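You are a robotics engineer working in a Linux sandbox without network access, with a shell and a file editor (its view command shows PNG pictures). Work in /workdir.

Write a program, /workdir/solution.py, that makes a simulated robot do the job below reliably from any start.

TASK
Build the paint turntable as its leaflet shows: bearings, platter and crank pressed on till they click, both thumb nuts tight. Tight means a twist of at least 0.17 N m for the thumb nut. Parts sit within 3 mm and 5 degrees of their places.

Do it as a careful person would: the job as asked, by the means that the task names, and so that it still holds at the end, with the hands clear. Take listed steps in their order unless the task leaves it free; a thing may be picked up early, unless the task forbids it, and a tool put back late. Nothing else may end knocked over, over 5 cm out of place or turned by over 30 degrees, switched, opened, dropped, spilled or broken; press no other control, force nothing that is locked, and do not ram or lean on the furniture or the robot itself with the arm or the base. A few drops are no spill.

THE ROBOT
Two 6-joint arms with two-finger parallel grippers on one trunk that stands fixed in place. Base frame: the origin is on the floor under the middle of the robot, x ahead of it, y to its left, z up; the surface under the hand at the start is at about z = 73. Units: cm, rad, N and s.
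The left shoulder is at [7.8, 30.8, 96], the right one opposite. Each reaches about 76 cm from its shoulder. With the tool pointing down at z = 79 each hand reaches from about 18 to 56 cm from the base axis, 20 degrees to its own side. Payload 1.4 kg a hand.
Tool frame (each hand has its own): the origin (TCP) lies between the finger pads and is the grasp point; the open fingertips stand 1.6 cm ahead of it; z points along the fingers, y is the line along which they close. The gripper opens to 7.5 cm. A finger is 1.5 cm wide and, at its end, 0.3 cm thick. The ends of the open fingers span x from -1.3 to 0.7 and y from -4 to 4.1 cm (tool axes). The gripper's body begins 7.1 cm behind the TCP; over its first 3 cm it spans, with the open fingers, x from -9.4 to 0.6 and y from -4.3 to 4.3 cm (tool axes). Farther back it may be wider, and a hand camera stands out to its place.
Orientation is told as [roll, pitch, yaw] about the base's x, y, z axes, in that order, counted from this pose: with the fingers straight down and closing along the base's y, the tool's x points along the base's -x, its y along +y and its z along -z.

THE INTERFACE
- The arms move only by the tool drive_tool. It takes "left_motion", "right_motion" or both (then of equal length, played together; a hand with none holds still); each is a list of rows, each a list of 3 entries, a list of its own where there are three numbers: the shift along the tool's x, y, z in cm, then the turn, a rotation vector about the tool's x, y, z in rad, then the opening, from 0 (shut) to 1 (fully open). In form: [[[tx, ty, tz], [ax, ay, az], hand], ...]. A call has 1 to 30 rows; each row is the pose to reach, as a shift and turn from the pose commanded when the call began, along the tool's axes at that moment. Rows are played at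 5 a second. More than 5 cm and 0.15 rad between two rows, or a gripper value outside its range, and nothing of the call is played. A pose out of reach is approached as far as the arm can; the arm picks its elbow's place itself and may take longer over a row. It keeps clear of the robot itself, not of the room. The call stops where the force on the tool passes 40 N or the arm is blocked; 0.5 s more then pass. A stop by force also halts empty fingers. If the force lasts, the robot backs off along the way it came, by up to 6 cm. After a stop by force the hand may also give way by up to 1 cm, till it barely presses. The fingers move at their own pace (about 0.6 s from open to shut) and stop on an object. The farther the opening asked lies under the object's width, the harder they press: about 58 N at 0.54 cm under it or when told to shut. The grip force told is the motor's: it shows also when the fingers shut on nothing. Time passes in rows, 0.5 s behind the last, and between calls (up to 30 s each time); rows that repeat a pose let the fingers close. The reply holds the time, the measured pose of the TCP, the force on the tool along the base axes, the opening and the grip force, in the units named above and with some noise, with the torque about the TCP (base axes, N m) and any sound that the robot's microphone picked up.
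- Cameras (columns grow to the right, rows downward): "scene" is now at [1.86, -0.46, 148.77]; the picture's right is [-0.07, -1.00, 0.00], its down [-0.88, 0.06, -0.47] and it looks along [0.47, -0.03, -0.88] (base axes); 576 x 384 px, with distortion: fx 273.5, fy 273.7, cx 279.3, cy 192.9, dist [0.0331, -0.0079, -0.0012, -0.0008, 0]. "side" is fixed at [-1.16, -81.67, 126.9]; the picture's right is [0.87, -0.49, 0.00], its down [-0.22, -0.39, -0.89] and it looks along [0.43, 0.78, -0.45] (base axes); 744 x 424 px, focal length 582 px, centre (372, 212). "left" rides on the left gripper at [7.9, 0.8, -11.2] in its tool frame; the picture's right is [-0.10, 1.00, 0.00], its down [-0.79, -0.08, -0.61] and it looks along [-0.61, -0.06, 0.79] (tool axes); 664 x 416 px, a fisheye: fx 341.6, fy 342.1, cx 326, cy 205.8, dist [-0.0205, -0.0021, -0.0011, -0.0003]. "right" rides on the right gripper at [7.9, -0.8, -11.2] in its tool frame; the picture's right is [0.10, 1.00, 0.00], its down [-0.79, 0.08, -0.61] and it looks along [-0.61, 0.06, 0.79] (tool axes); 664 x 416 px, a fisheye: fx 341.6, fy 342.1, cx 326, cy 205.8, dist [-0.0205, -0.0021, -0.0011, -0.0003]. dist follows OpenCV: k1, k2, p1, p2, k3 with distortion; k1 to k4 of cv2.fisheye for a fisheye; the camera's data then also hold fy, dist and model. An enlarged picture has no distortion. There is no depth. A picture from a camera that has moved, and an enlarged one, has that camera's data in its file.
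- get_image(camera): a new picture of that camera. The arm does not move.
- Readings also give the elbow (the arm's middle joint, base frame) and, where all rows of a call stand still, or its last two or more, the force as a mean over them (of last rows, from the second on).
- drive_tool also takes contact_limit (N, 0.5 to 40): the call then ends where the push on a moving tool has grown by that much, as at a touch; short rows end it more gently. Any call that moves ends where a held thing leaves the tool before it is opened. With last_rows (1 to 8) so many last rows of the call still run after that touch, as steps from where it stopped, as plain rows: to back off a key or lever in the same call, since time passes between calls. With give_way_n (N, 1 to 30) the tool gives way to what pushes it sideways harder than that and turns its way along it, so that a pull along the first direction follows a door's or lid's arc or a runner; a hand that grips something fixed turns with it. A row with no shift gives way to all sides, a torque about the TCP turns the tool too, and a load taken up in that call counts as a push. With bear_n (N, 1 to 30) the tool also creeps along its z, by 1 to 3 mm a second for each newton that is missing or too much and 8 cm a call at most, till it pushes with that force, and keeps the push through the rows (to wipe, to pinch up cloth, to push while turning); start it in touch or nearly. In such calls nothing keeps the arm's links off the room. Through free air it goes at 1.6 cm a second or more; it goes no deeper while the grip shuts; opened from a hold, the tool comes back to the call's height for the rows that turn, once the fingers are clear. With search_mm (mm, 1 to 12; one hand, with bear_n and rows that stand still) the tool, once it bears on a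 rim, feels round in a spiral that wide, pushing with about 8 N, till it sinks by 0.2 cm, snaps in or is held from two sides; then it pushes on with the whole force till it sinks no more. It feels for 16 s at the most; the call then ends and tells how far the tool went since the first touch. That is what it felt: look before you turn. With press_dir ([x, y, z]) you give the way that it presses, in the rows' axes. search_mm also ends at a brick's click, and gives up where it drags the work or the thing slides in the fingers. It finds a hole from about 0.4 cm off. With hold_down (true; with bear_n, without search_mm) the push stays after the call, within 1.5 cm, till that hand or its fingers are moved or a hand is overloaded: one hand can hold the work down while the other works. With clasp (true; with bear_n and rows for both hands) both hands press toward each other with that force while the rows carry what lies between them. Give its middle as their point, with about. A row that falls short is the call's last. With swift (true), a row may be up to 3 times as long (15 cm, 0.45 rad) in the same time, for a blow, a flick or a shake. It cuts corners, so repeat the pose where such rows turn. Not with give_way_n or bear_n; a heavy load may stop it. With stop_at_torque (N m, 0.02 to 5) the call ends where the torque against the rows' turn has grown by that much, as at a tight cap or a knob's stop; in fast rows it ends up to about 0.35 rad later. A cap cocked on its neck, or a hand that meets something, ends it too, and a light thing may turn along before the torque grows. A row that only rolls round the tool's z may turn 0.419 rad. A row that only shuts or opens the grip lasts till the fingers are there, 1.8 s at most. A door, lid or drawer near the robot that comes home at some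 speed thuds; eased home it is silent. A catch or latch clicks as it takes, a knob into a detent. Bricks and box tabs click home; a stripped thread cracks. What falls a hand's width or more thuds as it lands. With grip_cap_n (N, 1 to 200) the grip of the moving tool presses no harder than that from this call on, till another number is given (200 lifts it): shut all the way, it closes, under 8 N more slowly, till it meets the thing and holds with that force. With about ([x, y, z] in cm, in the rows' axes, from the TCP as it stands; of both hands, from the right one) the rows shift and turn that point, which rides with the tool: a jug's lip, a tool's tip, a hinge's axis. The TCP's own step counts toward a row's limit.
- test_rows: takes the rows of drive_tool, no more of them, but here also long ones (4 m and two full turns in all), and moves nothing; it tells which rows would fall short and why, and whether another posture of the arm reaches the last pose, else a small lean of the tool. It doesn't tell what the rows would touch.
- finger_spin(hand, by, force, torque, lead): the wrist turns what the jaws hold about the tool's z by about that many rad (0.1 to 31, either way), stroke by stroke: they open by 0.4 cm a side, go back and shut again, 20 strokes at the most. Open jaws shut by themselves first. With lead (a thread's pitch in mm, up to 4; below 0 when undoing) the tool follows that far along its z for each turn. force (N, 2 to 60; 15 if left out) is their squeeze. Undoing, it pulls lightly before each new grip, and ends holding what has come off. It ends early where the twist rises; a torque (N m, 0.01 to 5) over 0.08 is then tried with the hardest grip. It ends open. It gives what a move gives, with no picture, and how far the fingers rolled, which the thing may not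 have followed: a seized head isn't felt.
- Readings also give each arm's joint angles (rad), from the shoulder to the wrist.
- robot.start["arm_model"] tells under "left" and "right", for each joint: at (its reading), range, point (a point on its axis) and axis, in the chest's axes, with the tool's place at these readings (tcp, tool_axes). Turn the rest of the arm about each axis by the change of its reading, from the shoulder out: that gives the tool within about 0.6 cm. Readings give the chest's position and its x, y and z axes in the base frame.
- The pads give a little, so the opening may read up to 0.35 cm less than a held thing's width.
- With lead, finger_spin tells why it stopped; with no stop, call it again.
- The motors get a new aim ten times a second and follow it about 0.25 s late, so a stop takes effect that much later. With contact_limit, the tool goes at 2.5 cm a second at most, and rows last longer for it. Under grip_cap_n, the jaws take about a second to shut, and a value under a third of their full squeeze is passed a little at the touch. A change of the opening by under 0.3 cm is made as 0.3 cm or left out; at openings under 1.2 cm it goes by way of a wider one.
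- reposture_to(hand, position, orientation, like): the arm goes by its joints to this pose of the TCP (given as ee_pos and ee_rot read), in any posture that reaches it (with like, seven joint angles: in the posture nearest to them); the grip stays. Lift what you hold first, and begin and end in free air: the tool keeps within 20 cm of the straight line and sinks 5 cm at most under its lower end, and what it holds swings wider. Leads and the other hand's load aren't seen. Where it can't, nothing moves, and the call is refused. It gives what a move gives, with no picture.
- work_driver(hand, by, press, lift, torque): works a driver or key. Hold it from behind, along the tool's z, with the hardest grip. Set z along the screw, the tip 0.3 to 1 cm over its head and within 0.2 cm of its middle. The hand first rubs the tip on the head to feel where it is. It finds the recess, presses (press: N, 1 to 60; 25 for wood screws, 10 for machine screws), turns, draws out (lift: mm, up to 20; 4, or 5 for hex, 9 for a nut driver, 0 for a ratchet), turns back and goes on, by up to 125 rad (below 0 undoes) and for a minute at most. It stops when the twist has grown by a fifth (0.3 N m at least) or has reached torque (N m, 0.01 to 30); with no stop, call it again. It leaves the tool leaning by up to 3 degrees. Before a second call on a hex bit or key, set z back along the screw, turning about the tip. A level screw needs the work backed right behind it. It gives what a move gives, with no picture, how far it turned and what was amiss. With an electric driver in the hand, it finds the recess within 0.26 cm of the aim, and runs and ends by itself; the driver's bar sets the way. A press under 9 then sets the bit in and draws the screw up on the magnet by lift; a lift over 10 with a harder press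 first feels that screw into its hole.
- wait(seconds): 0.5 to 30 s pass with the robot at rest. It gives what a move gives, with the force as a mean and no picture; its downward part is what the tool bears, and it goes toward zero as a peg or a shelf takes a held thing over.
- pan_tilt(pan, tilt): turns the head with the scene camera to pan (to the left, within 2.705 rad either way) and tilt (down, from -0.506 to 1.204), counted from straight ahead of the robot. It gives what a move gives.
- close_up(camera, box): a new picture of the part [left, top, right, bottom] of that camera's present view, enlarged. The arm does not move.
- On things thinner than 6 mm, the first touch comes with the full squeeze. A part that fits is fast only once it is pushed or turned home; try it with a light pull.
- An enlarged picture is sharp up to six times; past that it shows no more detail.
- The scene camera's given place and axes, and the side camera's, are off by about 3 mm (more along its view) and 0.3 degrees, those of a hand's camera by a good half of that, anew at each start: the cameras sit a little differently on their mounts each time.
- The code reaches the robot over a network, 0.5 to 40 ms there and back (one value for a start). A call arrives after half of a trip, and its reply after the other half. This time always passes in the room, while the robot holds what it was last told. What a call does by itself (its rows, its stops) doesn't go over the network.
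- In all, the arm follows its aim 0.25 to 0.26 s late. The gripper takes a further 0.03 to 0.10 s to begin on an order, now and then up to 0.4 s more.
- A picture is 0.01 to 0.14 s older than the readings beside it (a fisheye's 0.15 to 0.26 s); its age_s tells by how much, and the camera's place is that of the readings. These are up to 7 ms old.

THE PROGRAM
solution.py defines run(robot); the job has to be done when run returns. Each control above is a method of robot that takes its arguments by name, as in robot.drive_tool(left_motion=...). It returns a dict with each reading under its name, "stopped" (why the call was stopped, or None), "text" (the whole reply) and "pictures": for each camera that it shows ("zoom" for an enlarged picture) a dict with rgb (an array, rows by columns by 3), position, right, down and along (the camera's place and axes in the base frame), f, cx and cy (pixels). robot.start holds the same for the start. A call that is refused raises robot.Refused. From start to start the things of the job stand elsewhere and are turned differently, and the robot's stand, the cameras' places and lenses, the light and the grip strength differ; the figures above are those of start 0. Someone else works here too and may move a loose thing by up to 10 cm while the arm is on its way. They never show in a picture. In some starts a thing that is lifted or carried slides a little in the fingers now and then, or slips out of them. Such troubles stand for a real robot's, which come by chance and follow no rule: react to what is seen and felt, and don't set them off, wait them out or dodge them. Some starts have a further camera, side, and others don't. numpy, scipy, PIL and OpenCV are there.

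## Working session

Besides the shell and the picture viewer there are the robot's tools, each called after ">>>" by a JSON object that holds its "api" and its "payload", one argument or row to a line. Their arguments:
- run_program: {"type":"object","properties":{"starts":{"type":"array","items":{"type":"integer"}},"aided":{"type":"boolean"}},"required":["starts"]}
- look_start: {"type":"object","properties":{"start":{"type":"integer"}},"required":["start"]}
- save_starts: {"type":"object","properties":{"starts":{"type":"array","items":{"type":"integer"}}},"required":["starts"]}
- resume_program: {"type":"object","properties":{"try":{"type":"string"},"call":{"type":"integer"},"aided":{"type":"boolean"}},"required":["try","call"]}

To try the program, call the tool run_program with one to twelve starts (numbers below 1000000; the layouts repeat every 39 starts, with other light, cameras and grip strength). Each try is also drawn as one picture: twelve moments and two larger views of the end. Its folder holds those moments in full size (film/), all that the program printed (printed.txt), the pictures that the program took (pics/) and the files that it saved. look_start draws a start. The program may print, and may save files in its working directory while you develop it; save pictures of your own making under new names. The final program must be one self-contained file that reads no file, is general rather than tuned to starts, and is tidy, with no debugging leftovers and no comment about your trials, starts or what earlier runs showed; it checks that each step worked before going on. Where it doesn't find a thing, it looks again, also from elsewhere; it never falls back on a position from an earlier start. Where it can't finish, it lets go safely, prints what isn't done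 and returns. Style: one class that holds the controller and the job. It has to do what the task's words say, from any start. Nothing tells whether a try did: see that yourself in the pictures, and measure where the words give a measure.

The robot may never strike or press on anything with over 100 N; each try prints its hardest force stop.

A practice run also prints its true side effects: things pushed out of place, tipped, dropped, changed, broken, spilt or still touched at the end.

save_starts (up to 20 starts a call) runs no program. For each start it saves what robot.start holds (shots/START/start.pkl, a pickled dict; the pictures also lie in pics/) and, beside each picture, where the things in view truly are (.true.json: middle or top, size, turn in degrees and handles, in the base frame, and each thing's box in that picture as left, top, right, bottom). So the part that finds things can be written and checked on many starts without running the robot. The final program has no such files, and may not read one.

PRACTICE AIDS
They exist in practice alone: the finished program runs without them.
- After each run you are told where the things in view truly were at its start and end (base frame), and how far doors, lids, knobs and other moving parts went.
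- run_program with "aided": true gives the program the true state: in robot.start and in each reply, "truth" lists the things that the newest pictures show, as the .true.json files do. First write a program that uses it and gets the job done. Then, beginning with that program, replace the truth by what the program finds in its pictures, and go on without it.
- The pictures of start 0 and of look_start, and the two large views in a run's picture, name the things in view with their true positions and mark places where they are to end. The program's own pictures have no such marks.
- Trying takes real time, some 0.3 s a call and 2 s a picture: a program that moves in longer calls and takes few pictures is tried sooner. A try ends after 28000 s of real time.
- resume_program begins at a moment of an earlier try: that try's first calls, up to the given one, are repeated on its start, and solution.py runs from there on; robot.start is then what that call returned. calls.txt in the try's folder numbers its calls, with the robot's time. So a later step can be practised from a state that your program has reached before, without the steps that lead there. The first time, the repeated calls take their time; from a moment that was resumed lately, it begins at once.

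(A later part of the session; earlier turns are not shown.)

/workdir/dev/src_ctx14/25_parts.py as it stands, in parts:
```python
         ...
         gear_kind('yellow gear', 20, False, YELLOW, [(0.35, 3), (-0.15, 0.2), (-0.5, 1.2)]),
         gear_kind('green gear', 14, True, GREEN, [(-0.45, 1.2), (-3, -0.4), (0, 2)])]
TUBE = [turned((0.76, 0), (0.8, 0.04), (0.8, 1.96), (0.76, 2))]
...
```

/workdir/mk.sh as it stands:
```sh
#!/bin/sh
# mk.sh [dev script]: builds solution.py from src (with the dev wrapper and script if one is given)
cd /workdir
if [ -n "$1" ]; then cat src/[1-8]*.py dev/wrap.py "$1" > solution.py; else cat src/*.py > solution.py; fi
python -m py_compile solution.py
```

```bash
cd /workdir && for s in 21 60 99 138 177 109 12 7; do echo "== $s"; grep -h "STATE\|SEEN\|!!\|Traceback" runs/050_start$s/log.txt | sed 's/  */ /g; s/green gear//' | cut -c1-130; done
```

```text
== 21
[ 41 61.9] STATE first [34.07 5. 74.3 ] lean 114
[ 46 75.4] SEEN  [33.59 4.85 74.2 ] lean 112 v [-0. -0. -0.]
[ 49 78.6] SEEN  [33.6 4.89 74.22] lean 112 v [0. 0. 0.]
[ 67 105.3] SEEN  [37.55 5.1 74.67] lean 41 v [ 0.05 0.01 -0. ]
[ 71 109.3] SEEN  [37.58 5.23 74.69] lean 42 v [0.01 0.03 0. ]
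[ 93 135.6] STATE aside [40.17 5.12 75.34] lean 0
[ 93 135.6] STATE RESULT 0 True [40.17 5.12 75.34] lean 0
[ 97 148.1] SEEN  [39.93 5.3 75.1 ] lean 1 v [-0. 0. -0.]
[ 100 151.3] SEEN  [39.85 5.26 75.13] lean 0 v [-0. -0. 0.]
[ 114 171.8] STATE laid [40.23 -4.68 75.38] lean 32
[ 118 176.0] SEEN  [40.23 -4.81 75.08] lean 33 v [-0. -0.02 -0. ]
[ 121 179.2] SEEN  [40.15 -4.84 74.92] lean 42 v [-0.02 -0.01 -0. ]
[ 144 211.7] STATE aside [40.07 4.75 75.34] lean 0
[ 144 211.7] STATE RESULT 1 True [40.07 4.75 75.34] lean 0
[ 147 222.1] SEEN  [39.86 4.92 75.08] lean 0 v [-0. 0. -0.]
[ 150 225.3] SEEN  [39.77 4.94 75.15] lean 0 v [-0. 0. 0.]
[ 162 243.6] STATE laid [40.03 -4.96 75.21] lean 32
[ 170 250.4] STATE surveyed [40.41 -4.52 75.01] lean 41
[ 174 262.1] SEEN  [40.41 -4.51 75.26] lean 40 v [0. 0. 0.]
[ 177 265.1] SEEN  [40.41 -4.58 75.21] lean 40 v [-0. -0.02 -0. ]
[ 198 290.3] STATE aside [40.02 4.66 75.34] lean 1
[ 198 290.3] STATE RESULT 2 True [40.02 4.66 75.34] lean 1
== 60
[ 40 61.1] STATE first [33.72 4.55 74.32] lean 114
[ 45 74.4] SEEN  [33.3 4.48 74.2 ] lean 113 v [-0. -0. -0.]
[ 48 77.5] SEEN  [33.26 4.49 74.23] lean 113 v [-0. 0. 0.]
[ 66 104.4] SEEN  [39.91 6.99 75.46] lean 32 v [0.36 0.27 0. ]
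[ 70 110.2] SEEN  [41.77 8.67 75.33] lean 31 v [ 0.32 0.29 -0. ]
[ 91 137.0] STATE aside [40.41 4.85 75.34] lean 1
[ 91 137.0] STATE RESULT 0 True [40.41 4.85 75.34] lean 1
[ 95 149.4] SEEN  [40.15 5.12 75.11] lean 0 v [-0. 0. -0.]
[ 99 154.1] SEEN  [40.05 5.07 75.12] lean 0 v [-0. -0. 0.]
[ 111 176.4] STATE laid [37.28 -7.33 75.25] lean 32
[ 117 191.4] SEEN  [37.9 -7.01 75. ] lean 40 v [ 0.03 0.02 -0. ]
[ 121 195.6] SEEN  [37.71 -6.99 75.2 ] lean 41 v [-0.04 0. 0. ]
[ 142 223.2] STATE aside [37.49 -8. 75.34] lean 0
[ 142 223.2] STATE RESULT 1 True [37.49 -8. 75.34] lean 0
[ 146 233.6] SEEN  [37.32 -8.03 75.37] lean 1 v [-0. -0. 0.]
[ 150 238.1] SEEN  [37.22 -7.95 75.43] lean 1 v [-0. 0. 0.]
[ 162 257.1] STATE laid [ 42.37 -22.11 75.01] lean 32
[ 170 263.6] STATE surveyed [ 42.4 -22.41 75.03] lean 41
[ 173 272.6] SEEN  [ 42.06 -22.39 74.74] lean 40 v [-0.04 0. -0. ]
[ 176 275.7] SEEN  [ 42.08 -22.35 74.72] lean 39 v [ 0. 0.01 -0. ]
[ 199 302.5] STATE aside [ 44.67 -24.99 75.34] lean 0
[ 199 302.5] STATE RESULT 2 True [ 44.67 -24.99 75.34] lean 0
== 99
[ 41 61.6] STATE first [34.2 5.12 74.31] lean 114
[ 46 75.0] SEEN  [33.79 5.02 74.24] lean 113 v [-0. -0. -0.]
[ 49 78.1] SEEN  [33.72 4.97 74.24] lean 113 v [-0. -0. -0.]
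[ 66 104.0] SEEN  [40.4 7.05 74.87] lean 41 v [ 0.38 0.28 -0. ]
[ 70 109.2] SEEN  [41.96 8.38 74.78] lean 41 v [ 0.3 0.26 -0. ]
[ 91 134.5] STATE aside [40.17 5.15 75.34] lean 0
[ 91 134.5] STATE RESULT 0 True [40.17 5.15 75.34] lean 0
[ 95 146.7] SEEN  [39.95 5.31 75.18] lean 0 v [-0. 0. -0.]
[ 98 150.0] SEEN  [39.88 5.35 75.21] lean 0 v [-0. 0. 0.]
[ 112 171.1] STATE laid [40.35 -4.8 75.4 ] lean 34
[ 116 175.3] SEEN  [40.52 -4.88 75.06] lean 34 v [ 0.02 -0.01 -0. ]
[ 119 178.7] SEEN  [40.44 -4.87 74.92] lean 41 v [-0.02 0. -0. ]
[ 143 207.9] STATE aside [40.13 4.99 75.34] lean 1
[ 143 207.9] STATE RESULT 1 True [40.13 4.99 75.34] lean 1
[ 146 217.9] SEEN  [39.92 5.13 75.19] lean 0 v [-0. 0. -0.]
[ 149 221.1] SEEN  [39.86 5.19 75.2 ] lean 1 v [-0. 0. 0.]
[ 162 240.8] STATE laid [39.86 -4.98 75.17] lean 32
[ 170 248.0] STATE surveyed [39.07 -9.34 75.03] lean 41
[ 174 259.6] !! pick Setback the  is not where it was w0 [(7.5, 3.54), (4.51, 3.54), (4.51, 3.54), (4.51, 3.54)]
[ 190 283.1] SEEN  [ 37.54 -16.04 75.04] lean 41 v [-0.01 -0.01 0. ]
[ 194 287.6] SEEN  [ 37.49 -15.99 75.02] lean 41 v [-0.01 0.01 -0. ]
[ 216 313.5] STATE aside [ 42.1 -22.4 75.34] lean 0
[ 216 313.5] STATE RESULT 2 True [ 42.1 -22.4 75.34] lean 0
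== 138
[ 40 60.3] STATE first [33.79 4.9 74.3 ] lean 114
[ 45 73.6] SEEN  [33.22 4.8 74.18] lean 112 v [-0. -0. -0.]
[ 48 76.7] SEEN  [33.16 4.77 74.2 ] lean 113 v [-0. -0. 0.]
[ 67 104.1] SEEN  [37.66 5.05 74.72] lean 42 v [ 0.04 0.01 -0. ]
[ 71 108.1] SEEN  [37.52 4.96 74.8 ] lean 42 v [-0.03 -0.02 0. ]
[ 97 138.4] STATE aside [37.71 5.16 75.34] lean 0
[ 97 138.4] STATE RESULT 0 True [37.71 5.16 75.34] lean 0
[ 101 150.3] SEEN  [37.3 5.37 75.15] lean 1 v [-0. 0. -0.]
[ 105 154.7] SEEN  [37.22 5.39 75.19] lean 0 v [-0. 0. 0.]
[ 117 172.9] STATE laid [42.68 5.51 75.23] lean 32
[ 120 175.7] SEEN  [42.79 5.45 74.99] lean 34 v [ 0.02 -0.01 -0. ]
[ 124 180.3] SEEN  [42.55 5.2 74.8 ] lean 42 v [-0.05 -0.06 -0. ]
[ 149 214.6] STATE aside [40.42 5.09 75.34] lean 0
[ 149 214.6] STATE RESULT 1 True [40.42 5.09 75.34] lean 0
[ 153 225.9] SEEN  [40.12 5.28 75.16] lean 0 v [-0. 0. -0.]
[ 156 229.2] SEEN  [40.01 5.25 75.17] lean 0 v [-0. -0. 0.]
[ 170 251.2] STATE laid [37.84 -7.32 75.61] lean 32
[ 179 260.4] STATE surveyed [41.13 -5.53 75.02] lean 41
[ 183 270.9] SEEN  [41.07 -5.46 74.89] lean 41 v [-0.01 0.01 -0. ]
[ 186 274.2] SEEN  [41.06 -5.56 74.91] lean 42 v [-0. -0.03 0. ]
[ 207 299.7] STATE aside [40.61 4.61 75.34] lean 1
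[ 207 299.7] STATE RESULT 2 True [40.61 4.61 75.34] lean 1
== 177
[ 41 61.7] STATE first [34.18 5.05 74.31] lean 114
[ 47 76.1] SEEN  [33.73 4.81 74.24] lean 112 v [-0. -0. -0.]
[ 50 79.2] SEEN  [33.63 4.81 74.25] lean 113 v [-0. -0. 0.]
[ 67 105.1] SEEN  [37.86 4.93 74.72] lean 41 v [ 0.05 0.01 -0. ]
[ 71 109.1] SEEN  [37.74 4.9 74.77] lean 42 v [-0.03 -0.01 0. ]
[ 91 132.3] STATE aside [40.1 5.17 75.34] lean 0
[ 91 132.3] STATE RESULT 0 True [40.1 5.17 75.34] lean 0
[ 95 144.8] !! pick Setback the  is not where it was w0 [(7.5, 5.53), (7.5, 4.43), (7.5, 4.43), (7.5, 4.43)]
[ 110 166.1] SEEN  [46.12 10.51 75.01] lean 0 v [-0. 0. -0.]
[ 114 170.8] SEEN  [46.04 10.5 75.05] lean 0 v [-0. -0. 0.]
[ 127 190.5] STATE laid [40.41 5.42 75.18] lean 33
[ 130 193.6] SEEN  [40.39 5.62 74.71] lean 40 v [-0. 0.03 -0. ]
[ 134 198.8] SEEN  [40.19 5.43 74.75] lean 42 v [-0.04 -0.04 0. ]
[ 158 227.1] STATE aside [40.23 5.08 75.35] lean 1
[ 158 227.1] STATE RESULT 1 True [40.23 5.08 75.35] lean 1
[ 162 238.4] SEEN  [39.94 5.21 75.17] lean 0 v [-0. 0. -0.]
[ 166 242.8] SEEN  [39.83 5.18 75.18] lean 0 v [-0. -0. 0.]
[ 178 260.2] STATE laid [40.56 -4.72 75.35] lean 32
[ 186 266.8] STATE surveyed [42.04 -4.99 75.05] lean 40
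[ 190 280.2] SEEN  [41.96 -4.79 75.08] lean 41 v [-0.01 0.01 0. ]
[ 190 280.2] STATE aside [41.96 -4.79 75.08] lean 41
[ 196 296.3] SEEN  [41.95 -4.71 74.82] lean 42 v [-0. 0.01 -0. ]
[ 199 299.6] SEEN  [41.88 -4.77 75.02] lean 43 v [-0.02 -0.02 0. ]
[ 219 323.9] STATE aside [40.17 4.88 75.34] lean 0
[ 219 323.9] STATE RESULT 2 True [40.17 4.88 75.34] lean 0
== 109
[ 81 97.1] STATE first [ 41.33 -21.84 75.34] lean 1
[ 81 97.1] STATE RESULT 0 True [ 41.33 -21.84 75.34] lean 1
[ 85 110.1] SEEN  [ 41.4 -21.74 75.22] lean 0 v [ 0. 0. -0.]
[ 88 113.3] SEEN  [ 41.4 -21.87 75.29] lean 0 v [ 0. -0. 0.]
[ 101 132.9] STATE laid [ 47.5 -24.87 75.05] lean 33
[ 105 136.6] SEEN  [ 47.43 -25.05 74.84] lean 39 v [-0.01 -0.03 -0. ]
[ 109 141.1] SEEN  [ 47.45 -25.16 74.78] lean 41 v [ 0. -0.02 -0. ]
[ 145 182.1] STATE aside [ 47.29 -25.32 75.34] lean 1
[ 145 182.1] STATE RESULT 1 True [ 47.29 -25.32 75.34] lean 1
[ 149 194.9] SEEN  [ 47.4 -25.16 75.26] lean 1 v [ 0. 0. -0.]
[ 152 198.1] SEEN  [ 47.36 -25.21 75.3 ] lean 1 v [-0. -0. 0.]
[ 164 216.0] STATE laid [ 45.05 -19.99 75.13] lean 31
[ 189 236.8] STATE surveyed [ 44.62 -20. 75.02] lean 41
[ 193 248.6] SEEN  [ 44.86 -19.78 74.7 ] lean 40 v [ 0.02 0.02 -0. ]
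[ 196 252.1] SEEN  [ 44.87 -19.92 74.8 ] lean 41 v [ 0. -0.04 0. ]
[ 234 296.2] STATE aside [ 47.41 -25.25 75.34] lean 0
[ 234 296.2] STATE RESULT 2 True [ 47.41 -25.25 75.34] lean 0
== 12
[ 40 60.6] STATE first [ 37.32 -27.38 75.34] lean 1
[ 40 60.6] STATE RESULT 0 True [ 37.32 -27.38 75.34] lean 1
[ 44 65.1] SEEN  [ 37.18 -27.99 75.17] lean 0 v [-0. -0. -0.]
[ 48 69.1] SEEN  [ 37.17 -27.9 75.19] lean 1 v [-0. 0. 0.]
[ 60 86.8] STATE laid [ 39.48 -32.88 75.28] lean 25
[ 63 89.7] SEEN  [ 40.01 -32.55 74.89] lean 39 v [ 0.09 0.05 -0. ]
[ 63 89.7] STATE aside [ 40.01 -32.55 74.89] lean 39
[ 66 93.9] SEEN  [ 40. -32.29 74.97] lean 41 v [-0. 0.06 0. ]
[ 69 97.2] SEEN  [ 39.96 -32.22 74.96] lean 41 v [-0.01 0.02 -0. ]
[ 92 123.1] STATE aside [ 39.65 -29.28 75.34] lean 0
[ 92 123.1] STATE RESULT 1 True [ 39.65 -29.28 75.34] lean 0
[ 95 132.7] SEEN  [ 39.5 -29.7 75.13] lean 0 v [-0. -0. -0.]
[ 99 137.4] SEEN  [ 39.41 -29.76 75.11] lean 1 v [-0. -0. -0.]
[ 113 158.3] STATE laid [ 37.42 -25.06 75.16] lean 31
[ 121 163.2] STATE surveyed [ 37.71 -25.47 75.03] lean 41
[ 125 174.4] SEEN  [ 37.7 -25.71 74.68] lean 40 v [-0. -0.02 -0. ]
[ 128 177.7] SEEN  [ 37.59 -26.01 74.76] lean 41 v [-0.03 -0.09 0. ]
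[ 149 202.9] STATE aside [ 39.85 -29.85 75.34] lean 1
[ 149 202.9] STATE RESULT 2 True [ 39.85 -29.85 75.34] lean 1
== 7
[ 39 60.0] STATE first [ 30.45 -29.38 75.34] lean 0
[ 39 60.0] STATE RESULT 0 True [ 30.45 -29.38 75.34] lean 0
[ 43 64.3] SEEN  [ 30.16 -29.49 75.25] lean 1 v [-0. -0. -0.]
[ 46 67.7] SEEN  [ 30.09 -29.39 75.26] lean 0 v [-0. 0. 0.]
[ 58 86.2] STATE laid [ 40.11 -35.22 75.49] lean 30
[ 61 89.2] SEEN  [ 39.76 -34.55 75.09] lean 41 v [-0.06 0.11 -0. ]
[ 61 89.2] STATE aside [ 39.76 -34.55 75.09] lean 41
[ 65 97.4] SEEN  [ 39.43 -34.55 75.01] lean 42 v [-0.04 0. -0. ]
[ 69 101.9] SEEN  [ 39.54 -34.31 75. ] lean 41 v [ 0.02 0.05 -0. ]
[ 91 130.4] STATE aside [ 40.1 -34.95 75.34] lean 1
[ 91 130.4] STATE RESULT 1 True [ 40.1 -34.95 75.34] lean 1
[ 94 140.2] SEEN  [ 39.7 -35.01 75.31] lean 1 v [-0. -0. -0.]
[ 98 144.7] SEEN  [ 39.65 -34.95 75.3 ] lean 0 v [-0. 0. -0.]
[ 113 168.9] STATE laid [ 42.22 -26.87 75.26] lean 32
[ 121 173.6] STATE surveyed [ 42.41 -27.24 75.05] lean 40
[ 124 182.3] SEEN  [ 42.04 -27.07 74.94] lean 41 v [-0.04 0.02 -0. ]
[ 128 186.7] SEEN  [ 42.02 -27.28 74.96] lean 41 v [-0.01 -0.05 0. ]
[ 149 210.4] STATE aside [ 39.97 -35.02 75.34] lean 0
[ 149 210.4] STATE RESULT 2 True [ 39.97 -35.02 75.34] lean 0
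```

```bash
cd /workdir && ./mk.sh && cp -r src dev/src_051 && awk 'length>120' solution.py | wc -l && wc -l solution.py && grep -n "open(\|pickle\|imwrite\|truth" solution.py; sed -n 1,30p solution.py; df -h /workdir | tail -1
```

```text
0
2063 solution.py
"""Builds the paint turntable: bearings, gears, sleeves, cover, thumb nuts, platter and crank.

Units are cm, rad, N and s. A pose is a 4 x 4 matrix; a shape is a list of convex pieces, each an array of corners.
"""
from types import SimpleNamespace

import cv2
import numpy as np
from scipy.optimize import least_squares
from scipy.spatial import ConvexHull
from scipy.spatial.transform import Rotation

DEG = np.pi / 180
TABLE = 73.0
UP = np.array([0.0, 0.0, 1.0])
FULL_GRIP = 200
PAD = np.array([0.1, 0, 1.15])  # the middle of the grip, in the tool's frame
JOINTS = [0, 1, 3, 4, 5, 6]
PARK = np.array([-1.35, 0.05, 1.8, 1.15, np.pi / 2, 0])
STIFFNESS = np.array([8000, 8000, 8000, 1000, 1000, 1000.0])
inv = np.linalg.inv
norm = np.linalg.norm


# ---------------------------------------------------------------- poses

def pose(shift=(0, 0, 0), turn=(0, 0, 0)):
    """The pose with this origin and this rotation vector."""
    result = np.eye(4)
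    result[:3, :3] = cv2.Rodrigues(np.asarray(turn, float))[0]
/dev/vda        252G   21G   61G  26% /
```

>>> {"api": "run_program", "payload": {
  "starts": [75,77,83,85,90,91,93,95,96,97,98,100]
}}

```text
start 75: the program ran to its end; ended at 1452 s after 978 calls; force stops 0; side effects: none; picture: runs/051_start75/film.png
truly, at the start (base frame, cm): turntable base middle [46.4, -4.2, 75.8], turned -93.0 degrees; blue gear middle [60.6, -20.4, 75.3], turned -97.0 degrees; yellow gear middle [55.4, -9.3, 74.7], turned -102.0 degrees; green gear middle [30.1, 5.6, 75.3], turned -134.0 degrees; spacer sleeve middle [46.4, 12.3, 74.0], turned -70.0 degrees; spacer sleeve middle [53.8, -17.8, 74.0], turned 103.0 degrees; clear cover middle [37.0, -4.3, 74.6], turned -90.0 degrees; ball bearing middle [39.6, 14.8, 73.4], turned -16.0 degrees; ball bearing middle [38.9, -17.9, 73.4], turned -100.0 degrees; ball bearing middle [37.7, 21.3, 73.4], turned 105.0 degrees; thumb nut middle [64.7, -26.9, 73.7], turned 171.0 degrees; thumb nut middle [48.5, -23.7, 73.7], turned -69.0 degrees; white platter middle [53.5, 16.2, 74.0], turned 88.0 degrees; red crank middle [34.8, -24.0, 73.9], turned 153.0 degrees; blue valve middle [38.2, -50.6, 76.2], turned -145.0 degrees; orange valve middle [38.0, -57.8, 76.2], turned -110.0 degrees
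truly, at the end (base frame, cm): turntable base middle [46.3, -4.1, 75.8], turned -94.0 degrees; blue gear middle [46.6, 0.2, 76.5], turned -113.0 degrees; yellow gear middle [46.3, -4.5, 75.8], turned -59.0 degrees; green gear middle [46.0, -7.8, 76.5], turned -155.0 degrees; spacer sleeve middle [47.0, 5.3, 75.6], turned -80.0 degrees; spacer sleeve middle [45.6, -13.5, 75.6], turned -179.0 degrees; clear cover middle [46.3, -4.1, 77.0], turned -94.0 degrees; ball bearing middle [46.0, -7.9, 74.5], turned 68.0 degrees; ball bearing middle [46.6, 0.1, 74.5], turned -61.0 degrees; ball bearing middle [46.3, -4.5, 74.5], turned -66.0 degrees; thumb nut middle [45.6, -13.5, 78.1], turned 149.0 degrees; thumb nut middle [46.9, 5.3, 78.1], turned 12.0 degrees; white platter middle [46.6, 0.2, 78.7], turned 64.0 degrees; red crank middle [46.1, -6.5, 79.1], turned 87.0 degrees; orange valve middle [38.0, -57.8, 76.2], turned -110.0 degrees; blue valve middle [38.2, -50.6, 76.2], turned -145.0 degrees
The turntable is built.

start 77: the program ran to its end; ended at 1456 s after 975 calls; force stops 0; side effects: none; picture: runs/051_start77/film.png
truly, at the start (base frame, cm): turntable base middle [34.9, -16.0, 75.8], turned -93.0 degrees; blue gear middle [52.0, -9.0, 76.0], turned -90.0 degrees; yellow gear middle [56.5, -1.7, 74.6], turned 22.0 degrees; green gear middle [44.8, -18.0, 75.3], turned -59.0 degrees; spacer sleeve middle [38.9, 11.7, 74.0], turned -128.0 degrees; spacer sleeve middle [42.4, -9.5, 74.0], turned 9.0 degrees; clear cover middle [27.0, -9.3, 74.6], turned -90.0 degrees; ball bearing middle [30.2, 8.1, 73.4], turned -176.0 degrees; ball bearing middle [52.2, 5.1, 73.4], turned 177.0 degrees; ball bearing middle [56.2, 11.8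, 73.4], turned -165.0 degrees; thumb nut middle [24.5, 4.8, 73.7], turned 152.0 degrees; thumb nut middle [54.4, -27.2, 73.7], turned -26.0 degrees; white platter middle [42.2, 2.0, 74.0], turned 7.0 degrees; red crank middle [48.8, -23.8, 73.9], turned -6.0 degrees; blue pipe middle [31.5, -38.5, 78.1], turned 90.0 degrees; white pipe middle [36.5, -38.5, 78.1], turned 90.0 degrees
truly, at the end (base frame, cm): turntable base middle [34.5, -16.0, 75.8], turned -93.0 degrees; blue gear middle [34.8, -11.7, 76.5], turned -15.0 degrees; yellow gear middle [34.4, -16.4, 75.8], turned 26.0 degrees; green gear middle [34.3, -19.8, 76.5], turned -39.0 degrees; spacer sleeve middle [33.9, -25.4, 75.6], turned -71.0 degrees; spacer sleeve middle [35.0, -6.6, 75.6], turned 56.0 degrees; clear cover middle [34.5, -16.0, 77.0], turned -93.0 degrees; ball bearing middle [34.7, -11.7, 74.5], turned 63.0 degrees; ball bearing middle [34.3, -19.8, 74.5], turned -161.0 degrees; ball bearing middle [34.5, -16.4, 74.5], turned -179.0 degrees; thumb nut middle [35.0, -6.5, 78.1], turned 53.0 degrees; thumb nut middle [34.0, -25.4, 78.1], turned -134.0 degrees; white platter middle [34.8, -11.7, 78.7], turned -16.0 degrees; red crank middle [35.4, -20.6, 79.1], turned -35.0 degrees; blue valve middle [28.2, -55.6, 76.2], turned -145.0 degrees; orange valve middle [28.0, -62.8, 76.2], turned -110.0 degrees
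The turntable is built.

start 83: the program ran to its end; ended at 1484 s after 990 calls; force stops 0; side effects: none; picture: runs/051_start83/film.png
truly, at the start (base frame, cm): turntable base middle [47.1, -19.6, 75.8], turned 101.0 degrees; blue gear middle [62.0, -14.0, 76.0], turned -90.0 degrees; yellow gear middle [46.8, 3.2, 74.7], turned 74.0 degrees; green gear middle [64.7, -38.2, 75.3], turned -122.0 degrees; spacer sleeve middle [37.0, -0.5, 74.0], turned 147.0 degrees; spacer sleeve middle [52.6, 12.5, 74.0], turned -168.0 degrees; clear cover middle [37.0, -14.3, 74.6], turned -90.0 degrees; ball bearing middle [29.4, 5.0, 73.4], turned 124.0 degrees; ball bearing middle [58.1, -1.0, 73.4], turned -87.0 degrees; ball bearing middle [41.0, 5.5, 73.4], turned 174.0 degrees; thumb nut middle [34.5, -36.9, 73.7], turned 75.0 degrees; thumb nut middle [48.0, -2.8, 73.7], turned -77.0 degrees; white platter middle [65.6, -5.9, 74.1], turned -64.0 degrees; red crank middle [55.4, -35.7, 73.9], turned -167.0 degrees; blue pipe middle [41.5, -43.5, 78.1], turned 90.0 degrees; white pipe middle [46.5, -43.5, 78.1], turned 90.0 degrees
truly, at the end (base frame, cm): turntable base middle [47.2, -19.6, 75.8], turned 101.0 degrees; blue gear middle [48.0, -23.7, 76.5], turned -121.0 degrees; yellow gear middle [47.2, -19.2, 75.8], turned 128.0 degrees; green gear middle [46.5, -15.8, 76.5], turned -107.0 degrees; spacer sleeve middle [49.0, -28.8, 75.6], turned 79.0 degrees; spacer sleeve middle [45.5, -10.3, 75.6], turned -170.0 degrees; clear cover middle [47.3, -19.6, 77.0], turned 101.0 degrees; ball bearing middle [48.0, -23.7, 74.5], turned 27.0 degrees; ball bearing middle [46.5, -15.8, 74.5], turned -96.0 degrees; ball bearing middle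 [47.1, -19.2, 74.5], turned 37.0 degrees; thumb nut middle [49.0, -28.8, 78.1], turned 178.0 degrees; thumb nut middle [45.4, -10.3, 78.1], turned 150.0 degrees; white platter middle [48.0, -23.7, 78.7], turned -122.0 degrees; red crank middle [47.4, -16.8, 79.1], turned -47.0 degrees; blue valve middle [38.2, -60.6, 76.2], turned -145.0 degrees; stop cap middle [39.5, -54.0, 74.5], turned 90.0 degrees
The turntable is built.

start 85: the program ran to its end; ended at 1311 s after 910 calls; force stops 0; side effects: none; picture: runs/051_start85/film.png
truly, at the start (base frame, cm): turntable base middle [38.5, -12.3, 75.8], turned -91.0 degrees; blue gear middle [47.1, -21.3, 75.3], turned 150.0 degrees; yellow gear middle [35.6, 9.8, 74.7], turned 8.0 degrees; green gear middle [30.5, -29.2, 75.3], turned -7.0 degrees; spacer sleeve middle [38.5, 2.4, 74.0], turned -60.0 degrees; spacer sleeve middle [27.1, 2.3, 74.0], turned 114.0 degrees; clear cover middle [27.0, -14.3, 74.6], turned -90.0 degrees; ball bearing middle [27.1, 7.8, 73.4], turned -138.0 degrees; ball bearing middle [31.4, -3.6, 73.4], turned 24.0 degrees; ball bearing middle [33.7, 3.6, 73.4], turned 40.0 degrees; thumb nut middle [21.5, -10.3, 73.7], turned 71.0 degrees; thumb nut middle [47.1, -31.0, 73.7], turned -54.0 degrees; white platter middle [48.8, 6.8, 74.0], turned 88.0 degrees; red crank middle [53.3, -30.8, 73.9], turned -67.0 degrees; blue pipe middle [31.5, -43.5, 78.1], turned 90.0 degrees; white pipe middle [36.5, -43.5, 78.1], turned 90.0 degrees
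truly, at the end (base frame, cm): turntable base middle [38.5, -12.2, 75.8], turned -91.0 degrees; blue gear middle [38.6, -7.9, 76.5], turned 122.0 degrees; yellow gear middle [38.5, -12.6, 75.8], turned 53.0 degrees; green gear middle [38.5, -16.0, 76.5], turned 3.0 degrees; spacer sleeve middle [38.2, -21.7, 75.6], turned -79.0 degrees; spacer sleeve middle [38.7, -2.7, 75.6], turned 61.0 degrees; clear cover middle [38.5, -12.2, 77.0], turned -91.0 degrees; ball bearing middle [38.4, -16.0, 74.5], turned -156.0 degrees; ball bearing middle [38.5, -12.6, 74.5], turned 23.0 degrees; ball bearing middle [38.6, -8.0, 74.5], turned -49.0 degrees; thumb nut middle [38.3, -21.6, 78.1], turned -24.0 degrees; thumb nut middle [38.7, -2.8, 78.1], turned -130.0 degrees; white platter middle [38.6, -7.9, 78.7], turned 58.0 degrees; red crank middle [39.7, -16.0, 79.1], turned 3.0 degrees; blue valve middle [28.2, -60.6, 76.2], turned -145.0 degrees; stop cap middle [29.5, -54.0, 74.5], turned 90.0 degrees
The turntable is built.

start 90: the program ran to its end; ended at 1555 s after 1048 calls; force stops 0; side effects: none; picture: runs/051_start90/film.png
truly, at the start (base frame, cm): turntable base middle [36.6, -10.3, 75.8], turned -84.0 degrees; blue gear middle [52.0, -9.0, 76.0], turned -90.0 degrees; yellow gear middle [47.4, -27.5, 74.7], turned -9.0 degrees; green gear middle [37.5, -27.9, 75.3], turned 158.0 degrees; spacer sleeve middle [51.9, 18.3, 74.0], turned 34.0 degrees; spacer sleeve middle [59.4, 4.9, 74.0], turned -28.0 degrees; clear cover middle [26.9, -8.5, 74.6], turned -89.0 degrees; ball bearing middle [33.9, 11.6, 73.4], turned 151.0 degrees; ball bearing middle [21.7, 7.3, 73.4], turned -113.0 degrees; ball bearing middle [21.2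, -2.5, 73.4], turned -124.0 degrees; thumb nut middle [28.0, 10.8, 73.7], turned 15.0 degrees; thumb nut middle [43.5, -17.4, 73.7], turned 87.0 degrees; white platter middle [46.8, 10.8, 74.0], turned 134.0 degrees; red crank middle [46.1, 2.3, 73.9], turned -174.0 degrees; blue pipe middle [31.5, -38.5, 78.1], turned 90.0 degrees; white pipe middle [36.5, -38.5, 78.1], turned 90.0 degrees
truly, at the end (base frame, cm): turntable base middle [36.7, -10.3, 75.8], turned -85.0 degrees; blue gear middle [36.3, -6.0, 76.5], turned -13.0 degrees; yellow gear middle [36.7, -10.7, 75.8], turned 32.0 degrees; green gear middle [37.0, -14.1, 76.5], turned 168.0 degrees; spacer sleeve middle [35.9, -0.8, 75.6], turned -15.0 degrees; spacer sleeve middle [37.5, -19.7, 75.6], turned -35.0 degrees; clear cover middle [36.6, -10.2, 77.0], turned -85.0 degrees; ball bearing middle [36.3, -6.0, 74.5], turned 178.0 degrees; ball bearing middle [36.7, -10.7, 74.5], turned -132.0 degrees; ball bearing middle [37.0, -14.1, 74.5], turned -136.0 degrees; thumb nut middle [37.4, -19.7, 78.1], turned -91.0 degrees; thumb nut middle [35.9, -0.9, 78.1], turned 37.0 degrees; white platter middle [36.3, -6.0, 78.7], turned 167.0 degrees; red crank middle [38.2, -14.4, 79.1], turned -15.0 degrees; blue valve middle [28.2, -55.6, 76.2], turned -145.0 degrees; orange valve middle [28.0, -62.8, 76.2], turned -110.0 degrees
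Setback: the left arm stopped: out of reach.
Setback: the sleeve is not where it was.
The turntable is built.

start 91: the program ran to its end; ended at 1591 s after 1085 calls; force stops 0; side effects: none; picture: runs/051_start91/film.png
truly, at the start (base frame, cm): turntable base middle [34.3, -4.9, 75.8], turned -87.0 degrees; blue gear middle [38.9, 18.5, 75.3], turned -164.0 degrees; yellow gear middle [44.0, 0.5, 74.7], turned 175.0 degrees; green gear middle [35.0, 10.8, 75.3], turned -124.0 degrees; spacer sleeve middle [41.9, -17.1, 74.0], turned -71.0 degrees; spacer sleeve middle [44.4, -21.4, 74.0], turned 53.0 degrees; clear cover middle [27.0, -9.3, 74.6], turned -90.0 degrees; ball bearing middle [55.9, 9.0, 73.4], turned -161.0 degrees; ball bearing middle [23.9, 8.9, 73.4], turned -151.0 degrees; ball bearing middle [46.1, 11.3, 73.4], turned -173.0 degrees; thumb nut middle [42.8, -30.1, 73.7], turned -22.0 degrees; thumb nut middle [34.1, -23.4, 73.7], turned -62.0 degrees; white platter middle [53.5, 15.9, 74.0], turned 167.0 degrees; red crank middle [47.2, -8.7, 73.9], turned -114.0 degrees; blue pipe middle [31.5, -38.5, 78.1], turned 90.0 degrees; white pipe middle [36.5, -38.5, 78.1], turned 90.0 degrees
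truly, at the end (base frame, cm): turntable base middle [34.1, -4.9, 75.8], turned -88.0 degrees; blue gear middle [33.9, -0.6, 76.5], turned 144.0 degrees; yellow gear middle [34.0, -5.3, 75.8], turned 156.0 degrees; green gear middle [34.2, -8.7, 76.5], turned -167.0 degrees; spacer sleeve middle [34.4, -14.3, 75.6], turned -55.0 degrees; spacer sleeve middle [33.7, 4.6, 75.6], turned 81.0 degrees; clear cover middle [34.0, -4.8, 77.0], turned -88.0 degrees; ball bearing middle [34.2, -8.7, 74.5], turned -159.0 degrees; ball bearing middle [33.9, -0.6, 74.5], turned 121.0 degrees; ball bearing middle [34.1, -5.3, 74.5], turned 121.0 degrees; thumb nut middle [34.3, -14.3, 78.1], turned -34.0 degrees; thumb nut middle [33.8, 4.6, 78.1], turned -75.0 degrees; white platter middle [33.9, -0.6, 78.7], turned 80.0 degrees; red crank middle [34.6, -7.4, 79.1], turned 71.0 degrees; blue valve middle [28.2, -55.6, 76.2], turned -145.0 degrees; orange valve middle [28.0, -62.8, 76.2], turned -110.0 degrees
Setback: the thumb nut is not where it was.
The turntable is built.

start 93: the program ran to its end; ended at 1936 s after 1331 calls; force stops 0; side effects: none; picture: runs/051_start93/film.png
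truly, at the start (base frame, cm): turntable base middle [35.6, -5.2, 75.8], turned -84.0 degrees; blue gear middle [47.4, 2.3, 75.3], turned 46.0 degrees; yellow gear middle [44.1, 13.0, 74.7], turned 17.0 degrees; green gear middle [27.5, -24.0, 75.3], turned -36.0 degrees; spacer sleeve middle [46.2, -4.0, 74.0], turned 154.0 degrees; spacer sleeve middle [27.7, 14.4, 74.0], turned 161.0 degrees; clear cover middle [27.0, -4.3, 74.6], turned -90.0 degrees; ball bearing middle [36.9, 17.6, 73.4], turned -2.0 degrees; ball bearing middle [55.8, 21.6, 73.4], turned -166.0 degrees; ball bearing middle [28.4, 9.8, 73.4], turned -85.0 degrees; thumb nut middle [47.4, -21.1, 73.7], turned -156.0 degrees; thumb nut middle [33.3, -20.0, 73.7], turned -72.0 degrees; white platter middle [54.3, 14.4, 74.0], turned -15.0 degrees; red crank middle [51.2, -27.7, 73.9], turned 152.0 degrees; white pipe middle [36.5, -33.5, 78.1], turned 90.0 degrees; blue pipe middle [31.5, -33.5, 78.1], turned 90.0 degrees
truly, at the end (base frame, cm): turntable base middle [35.9, -5.2, 75.8], turned -80.0 degrees; blue gear middle [35.2, -1.0, 76.5], turned -3.0 degrees; yellow gear middle [36.0, -5.6, 75.8], turned -10.0 degrees; green gear middle [36.6, -8.9, 76.5], turned 35.0 degrees; spacer sleeve middle [37.6, -14.6, 75.6], turned -120.0 degrees; spacer sleeve middle [34.3, 4.0, 75.6], turned -105.0 degrees; clear cover middle [35.9, -5.2, 77.0], turned -80.0 degrees; ball bearing middle [36.0, -5.6, 74.5], turned 29.0 degrees; ball bearing middle [36.6, -9.0, 74.5], turned -178.0 degrees; ball bearing middle [35.2, -1.0, 74.5], turned -173.0 degrees; thumb nut middle [34.3, 4.1, 78.1], turned -108.0 degrees; thumb nut middle [37.5, -14.5, 78.1], turned -135.0 degrees; white platter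 middle [35.2, -1.0, 78.7], turned -64.0 degrees; red crank middle [36.5, -7.6, 79.1], turned 91.0 degrees; orange valve middle [28.0, -57.8, 76.2], turned -110.0 degrees; blue valve middle [28.2, -50.6, 76.2], turned -145.0 degrees
Setback: the right arm stopped: stopped in row 6 (right hand): the held thing left the tool; the commanded pose is now the measured one.
Setback: no thumb nut is in sight.
Setback: no thumb nut is in sight.
Setback: no thumb nut is in sight.
The turntable is built.

start 95: the program ran to its end; ended at 1409 s after 961 calls; force stops 0; side effects: none; picture: runs/051_start95/film.png
truly, at the start (base frame, cm): turntable base middle [39.7, -17.8, 75.8], turned 86.0 degrees; blue gear middle [52.0, -14.0, 76.0], turned -90.0 degrees; yellow gear middle [54.8, 3.8, 74.7], turned -89.0 degrees; green gear middle [56.9, -38.4, 75.3], turned 112.0 degrees; spacer sleeve middle [31.3, -4.7, 74.0], turned -77.0 degrees; spacer sleeve middle [46.2, 5.8, 74.0], turned 149.0 degrees; clear cover middle [27.0, -14.3, 74.6], turned -90.0 degrees; ball bearing middle [25.1, 0.7, 73.4], turned -84.0 degrees; ball bearing middle [22.2, 8.3, 73.4], turned -87.0 degrees; ball bearing middle [50.2, 10.7, 73.4], turned -71.0 degrees; thumb nut middle [29.3, -32.1, 73.7], turned 135.0 degrees; thumb nut middle [34.9, -32.7, 73.7], turned -57.0 degrees; white platter middle [39.4, 4.3, 74.0], turned 131.0 degrees; red crank middle [47.3, -33.2, 73.9], turned -150.0 degrees; blue pipe middle [31.5, -43.5, 78.1], turned 90.0 degrees; white pipe middle [36.5, -43.5, 78.1], turned 90.0 degrees
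truly, at the end (base frame, cm): turntable base middle [39.5, -17.8, 75.8], turned 85.0 degrees; blue gear middle [39.1, -22.1, 76.5], turned -27.0 degrees; yellow gear middle [39.5, -17.5, 75.8], turned -122.0 degrees; green gear middle [39.9, -14.1, 76.5], turned 6.0 degrees; spacer sleeve middle [38.5, -27.2, 75.6], turned -104.0 degrees; spacer sleeve middle [40.3, -8.5, 75.6], turned 95.0 degrees; clear cover middle [39.5, -17.9, 77.0], turned 84.0 degrees; ball bearing middle [39.1, -22.1, 74.5], turned -161.0 degrees; ball bearing middle [39.8, -14.0, 74.5], turned -33.0 degrees; ball bearing middle [39.5, -17.4, 74.5], turned -118.0 degrees; thumb nut middle [38.6, -27.2, 78.1], turned -158.0 degrees; thumb nut middle [40.3, -8.4, 78.1], turned -64.0 degrees; white platter middle [39.1, -22.1, 78.7], turned 93.0 degrees; red crank middle [40.8, -15.2, 79.1], turned -50.0 degrees; blue valve middle [28.2, -60.6, 76.2], turned -145.0 degrees; stop cap middle [29.5, -54.0, 74.5], turned 90.0 degrees
The turntable is built.

start 96: the program ran to its end; ended at 1423 s after 986 calls; force stops 0; side effects: none; picture: runs/051_start96/film.png
truly, at the start (base frame, cm): turntable base middle [41.4, -13.5, 75.8], turned 91.0 degrees; blue gear middle [61.2, -36.9, 75.3], turned 94.0 degrees; yellow gear middle [60.0, 0.8, 74.7], turned -23.0 degrees; green gear middle [46.8, -30.8, 75.3], turned 12.0 degrees; spacer sleeve middle [25.4, -16.0, 74.0], turned 137.0 degrees; spacer sleeve middle [26.9, -21.8, 74.0], turned -157.0 degrees; clear cover middle [32.0, -14.3, 74.6], turned -90.0 degrees; ball bearing middle [50.5, 3.3, 73.4], turned -155.0 degrees; ball bearing middle [54.6, 9.7, 73.4], turned -139.0 degrees; ball bearing middle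 [31.1, 1.4, 73.4], turned -152.0 degrees; thumb nut middle [49.4, -7.0, 73.7], turned 37.0 degrees; thumb nut middle [50.8, -15.4, 73.7], turned 19.0 degrees; white platter middle [39.6, 3.3, 74.0], turned -24.0 degrees; red crank middle [52.0, -29.3, 73.9], turned 95.0 degrees; blue pipe middle [36.5, -43.5, 78.1], turned 90.0 degrees; white pipe middle [41.5, -43.5, 78.1], turned 90.0 degrees
truly, at the end (base frame, cm): turntable base middle [41.5, -13.5, 75.8], turned 91.0 degrees; blue gear middle [41.6, -17.7, 76.5], turned 142.0 degrees; yellow gear middle [41.5, -13.1, 75.8], turned -55.0 degrees; green gear middle [41.5, -9.7, 76.5], turned 133.0 degrees; spacer sleeve middle [41.7, -22.9, 75.6], turned 12.0 degrees; spacer sleeve middle [41.5, -4.0, 75.6], turned -77.0 degrees; clear cover middle [41.6, -13.5, 77.0], turned 91.0 degrees; ball bearing middle [41.5, -13.1, 74.5], turned 175.0 degrees; ball bearing middle [41.5, -9.7, 74.5], turned -118.0 degrees; ball bearing middle [41.6, -17.8, 74.5], turned 112.0 degrees; thumb nut middle [41.4, -4.1, 78.1], turned -93.0 degrees; thumb nut middle [41.7, -23.0, 78.1], turned 100.0 degrees; white platter middle [41.6, -17.7, 78.7], turned -92.0 degrees; red crank middle [42.4, -10.7, 79.1], turned -47.0 degrees; blue valve middle [33.2, -60.6, 76.2], turned -145.0 degrees; stop cap middle [34.5, -54.0, 74.5], turned 90.0 degrees
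The turntable is built.

start 97: the program ran to its end; ended at 1368 s after 918 calls; force stops 0; side effects: none; picture: runs/051_start97/film.png
truly, at the start (base frame, cm): turntable base middle [39.3, -10.4, 75.8], turned -94.0 degrees; blue gear middle [41.6, -29.0, 75.3], turned 159.0 degrees; yellow gear middle [47.8, -19.1, 74.7], turned -122.0 degrees; green gear middle [55.4, -22.7, 75.3], turned 74.0 degrees; spacer sleeve middle [22.2, 1.6, 74.0], turned 145.0 degrees; spacer sleeve middle [41.2, 9.4, 74.0], turned -75.0 degrees; clear cover middle [27.0, -9.3, 74.6], turned -90.0 degrees; ball bearing middle [34.9, 6.8, 73.4], turned -141.0 degrees; ball bearing middle [28.9, 15.9, 73.4], turned -118.0 degrees; ball bearing middle [31.7, -3.1, 73.4], turned -12.0 degrees; thumb nut middle [49.5, -25.4, 73.7], turned -18.0 degrees; thumb nut middle [43.2, 5.0, 73.7], turned 74.0 degrees; white platter middle [50.2, 9.5, 74.0], turned 175.0 degrees; red crank middle [56.2, -31.2, 73.9], turned 102.0 degrees; blue valve middle [28.2, -55.6, 76.2], turned -145.0 degrees; blue pipe middle [31.5, -38.5, 78.1], turned 90.0 degrees
truly, at the end (base frame, cm): turntable base middle [38.9, -10.5, 75.8], turned -95.0 degrees; blue gear middle [39.2, -6.2, 76.5], turned 173.0 degrees; yellow gear middle [38.9, -10.8, 75.8], turned -128.0 degrees; green gear middle [38.6, -14.3, 76.5], turned 144.0 degrees; spacer sleeve middle [38.0, -19.9, 75.6], turned 63.0 degrees; spacer sleeve middle [39.7, -1.0, 75.6], turned 8.0 degrees; clear cover middle [38.9, -10.4, 77.0], turned -95.0 degrees; ball bearing middle [39.2, -6.2, 74.5], turned 115.0 degrees; ball bearing middle [38.5, -14.3, 74.5], turned -92.0 degrees; ball bearing middle [38.8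, -10.9, 74.5], turned -36.0 degrees; thumb nut middle [39.7, -1.0, 78.1], turned -121.0 degrees; thumb nut middle [38.0, -19.9, 78.1], turned -95.0 degrees; white platter middle [39.2, -6.2, 78.7], turned 170.0 degrees; red crank middle [39.6, -15.1, 79.1], turned -36.0 degrees; blue valve middle [28.2, -55.6, 76.2], turned -145.0 degrees; orange valve middle [28.0, -62.8, 76.2], turned -110.0 degrees
The turntable is built.

start 98: the program ran to its end; ended at 1279 s after 864 calls; force stops 0; side effects: none; picture: runs/051_start98/film.png
truly, at the start (base frame, cm): turntable base middle [38.5, -19.3, 75.8], turned -90.0 degrees; blue gear middle [50.4, -40.1, 75.3], turned -6.0 degrees; yellow gear middle [59.0, 0.6, 74.7], turned -49.0 degrees; green gear middle [31.8, -27.8, 75.3], turned 94.0 degrees; spacer sleeve middle [24.5, -1.7, 74.0], turned -40.0 degrees; spacer sleeve middle [22.5, -20.3, 74.0], turned 179.0 degrees; clear cover middle [27.0, -19.3, 74.6], turned -90.0 degrees; ball bearing middle [45.2, -8.2, 73.4], turned 73.0 degrees; ball bearing middle [36.3, 3.3, 73.4], turned 66.0 degrees; ball bearing middle [52.4, -1.6, 73.4], turned 100.0 degrees; thumb nut middle [31.5, -9.9, 73.7], turned 107.0 degrees; thumb nut middle [41.8, -34.5, 73.7], turned 177.0 degrees; white platter middle [45.0, -0.2, 74.0], turned -56.0 degrees; red crank middle [27.9, -42.1, 73.9], turned -120.0 degrees; white pipe middle [36.5, -48.5, 78.1], turned 90.0 degrees; blue pipe middle [31.5, -48.5, 78.1], turned 90.0 degrees
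truly, at the end (base frame, cm): turntable base middle [37.8, -19.3, 75.8], turned -92.0 degrees; blue gear middle [38.0, -15.0, 76.5], turned -80.0 degrees; yellow gear middle [37.8, -19.6, 75.8], turned -66.0 degrees; green gear middle [37.7, -23.1, 76.5], turned 87.0 degrees; spacer sleeve middle [38.2, -9.8, 75.6], turned -103.0 degrees; spacer sleeve middle [37.4, -28.7, 75.6], turned 90.0 degrees; clear cover middle [37.8, -19.3, 77.0], turned -92.0 degrees; ball bearing middle [37.9, -15.0, 74.5], turned 42.0 degrees; ball bearing middle [37.8, -19.6, 74.5], turned 46.0 degrees; ball bearing middle [37.6, -23.1, 74.5], turned 90.0 degrees; thumb nut middle [37.4, -28.7, 78.1], turned 2.0 degrees; thumb nut middle [38.2, -9.8, 78.1], turned 132.0 degrees; white platter middle [38.0, -15.0, 78.7], turned -80.0 degrees; red crank middle [38.8, -23.8, 79.1], turned -33.0 degrees; blue valve middle [28.2, -65.6, 76.2], turned -145.0 degrees; stop cap middle [29.5, -59.0, 74.5], turned 90.0 degrees
Setback: the bearing is not where it was.
The turntable is built.

start 100: the program ran to its end; ended at 1607 s after 1060 calls; force stops 0; side effects: none; picture: runs/051_start100/film.png
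truly, at the start (base frame, cm): turntable base middle [42.2, -10.6, 75.8], turned 88.0 degrees; blue gear middle [52.0, 1.0, 76.0], turned -90.0 degrees; yellow gear middle [55.6, -24.9, 74.7], turned -154.0 degrees; green gear middle [40.3, 17.9, 75.3], turned 152.0 degrees; spacer sleeve middle [29.9, 28.8, 74.0], turned -149.0 degrees; spacer sleeve middle [32.6, -3.6, 74.0], turned -106.0 degrees; clear cover middle [27.2, 1.1, 74.6], turned -88.0 degrees; ball bearing middle [29.2, 16.6, 73.4], turned -68.0 degrees; ball bearing middle [24.3, 25.6, 73.4], turned 100.0 degrees; ball bearing middle [36.4, 23.5, 73.4], turned -114.0 degrees; thumb nut middle [48.5, -16.2, 73.7], turned 180.0 degrees; thumb nut middle [31.2, -12.7, 73.7], turned 0.0 degrees; white platter middle [50.7, 18.7, 74.0], turned -164.0 degrees; red crank middle [54.5, -9.7, 73.9], turned -121.0 degrees; blue valve middle [28.2, -45.6, 76.2], turned -145.0 degrees; orange valve middle [28.0, -52.8, 76.2], turned -110.0 degrees
truly, at the end (base frame, cm): turntable base middle [42.1, -10.6, 75.8], turned 89.0 degrees; blue gear middle [42.1, -14.9, 76.5], turned -118.0 degrees; yellow gear middle [42.1, -10.2, 75.8], turned -61.0 degrees; green gear middle [42.2, -6.8, 76.5], turned 107.0 degrees; spacer sleeve middle [42.3, -1.1, 75.6], turned 71.0 degrees; spacer sleeve middle [42.0, -20.0, 75.6], turned -155.0 degrees; clear cover middle [42.2, -10.7, 77.0], turned 89.0 degrees; ball bearing middle [42.1, -14.9, 74.5], turned -127.0 degrees; ball bearing middle [42.2, -6.8, 74.5], turned 170.0 degrees; ball bearing middle [42.1, -10.2, 74.5], turned -106.0 degrees; thumb nut middle [42.2, -1.2, 78.1], turned 134.0 degrees; thumb nut middle [42.0, -20.1, 78.1], turned 46.0 degrees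; white platter middle [42.1, -14.9, 78.7], turned 117.0 degrees; red crank middle [43.2, -5.9, 79.1], turned 42.0 degrees; orange valve middle [28.0, -52.8, 76.2], turned -110.0 degrees; blue valve middle [28.2, -45.6, 76.2], turned -145.0 degrees
Setback: the bearing is not where it was.
Setback: the crank is not where it was.
The turntable is built.
```

```bash
cd /workdir && cmp solution.py <(cat dev/src_051/*.py) && ls runs/051_start93 && ls runs/051_start93/pics | wc -l && sed -n 1,5p runs/051_start93/calls.txt | cut -c1-300; cat runs/051_start93/printed.txt
```

```text
calls.txt
film
film.png
pics
printed.txt
solution.py
578
1 3.8 s drive_tool
2 7.9 s drive_tool
3 9.0 s pan_tilt
4 9.0 s close_up
5 9.0 s close_up
Setback: the right arm stopped: stopped in row 6 (right hand): the held thing left the tool; the commanded pose is now the measured one.
Setback: no thumb nut is in sight.
Setback: no thumb nut is in sight.
Setback: no thumb nut is in sight.
The turntable is built.
```

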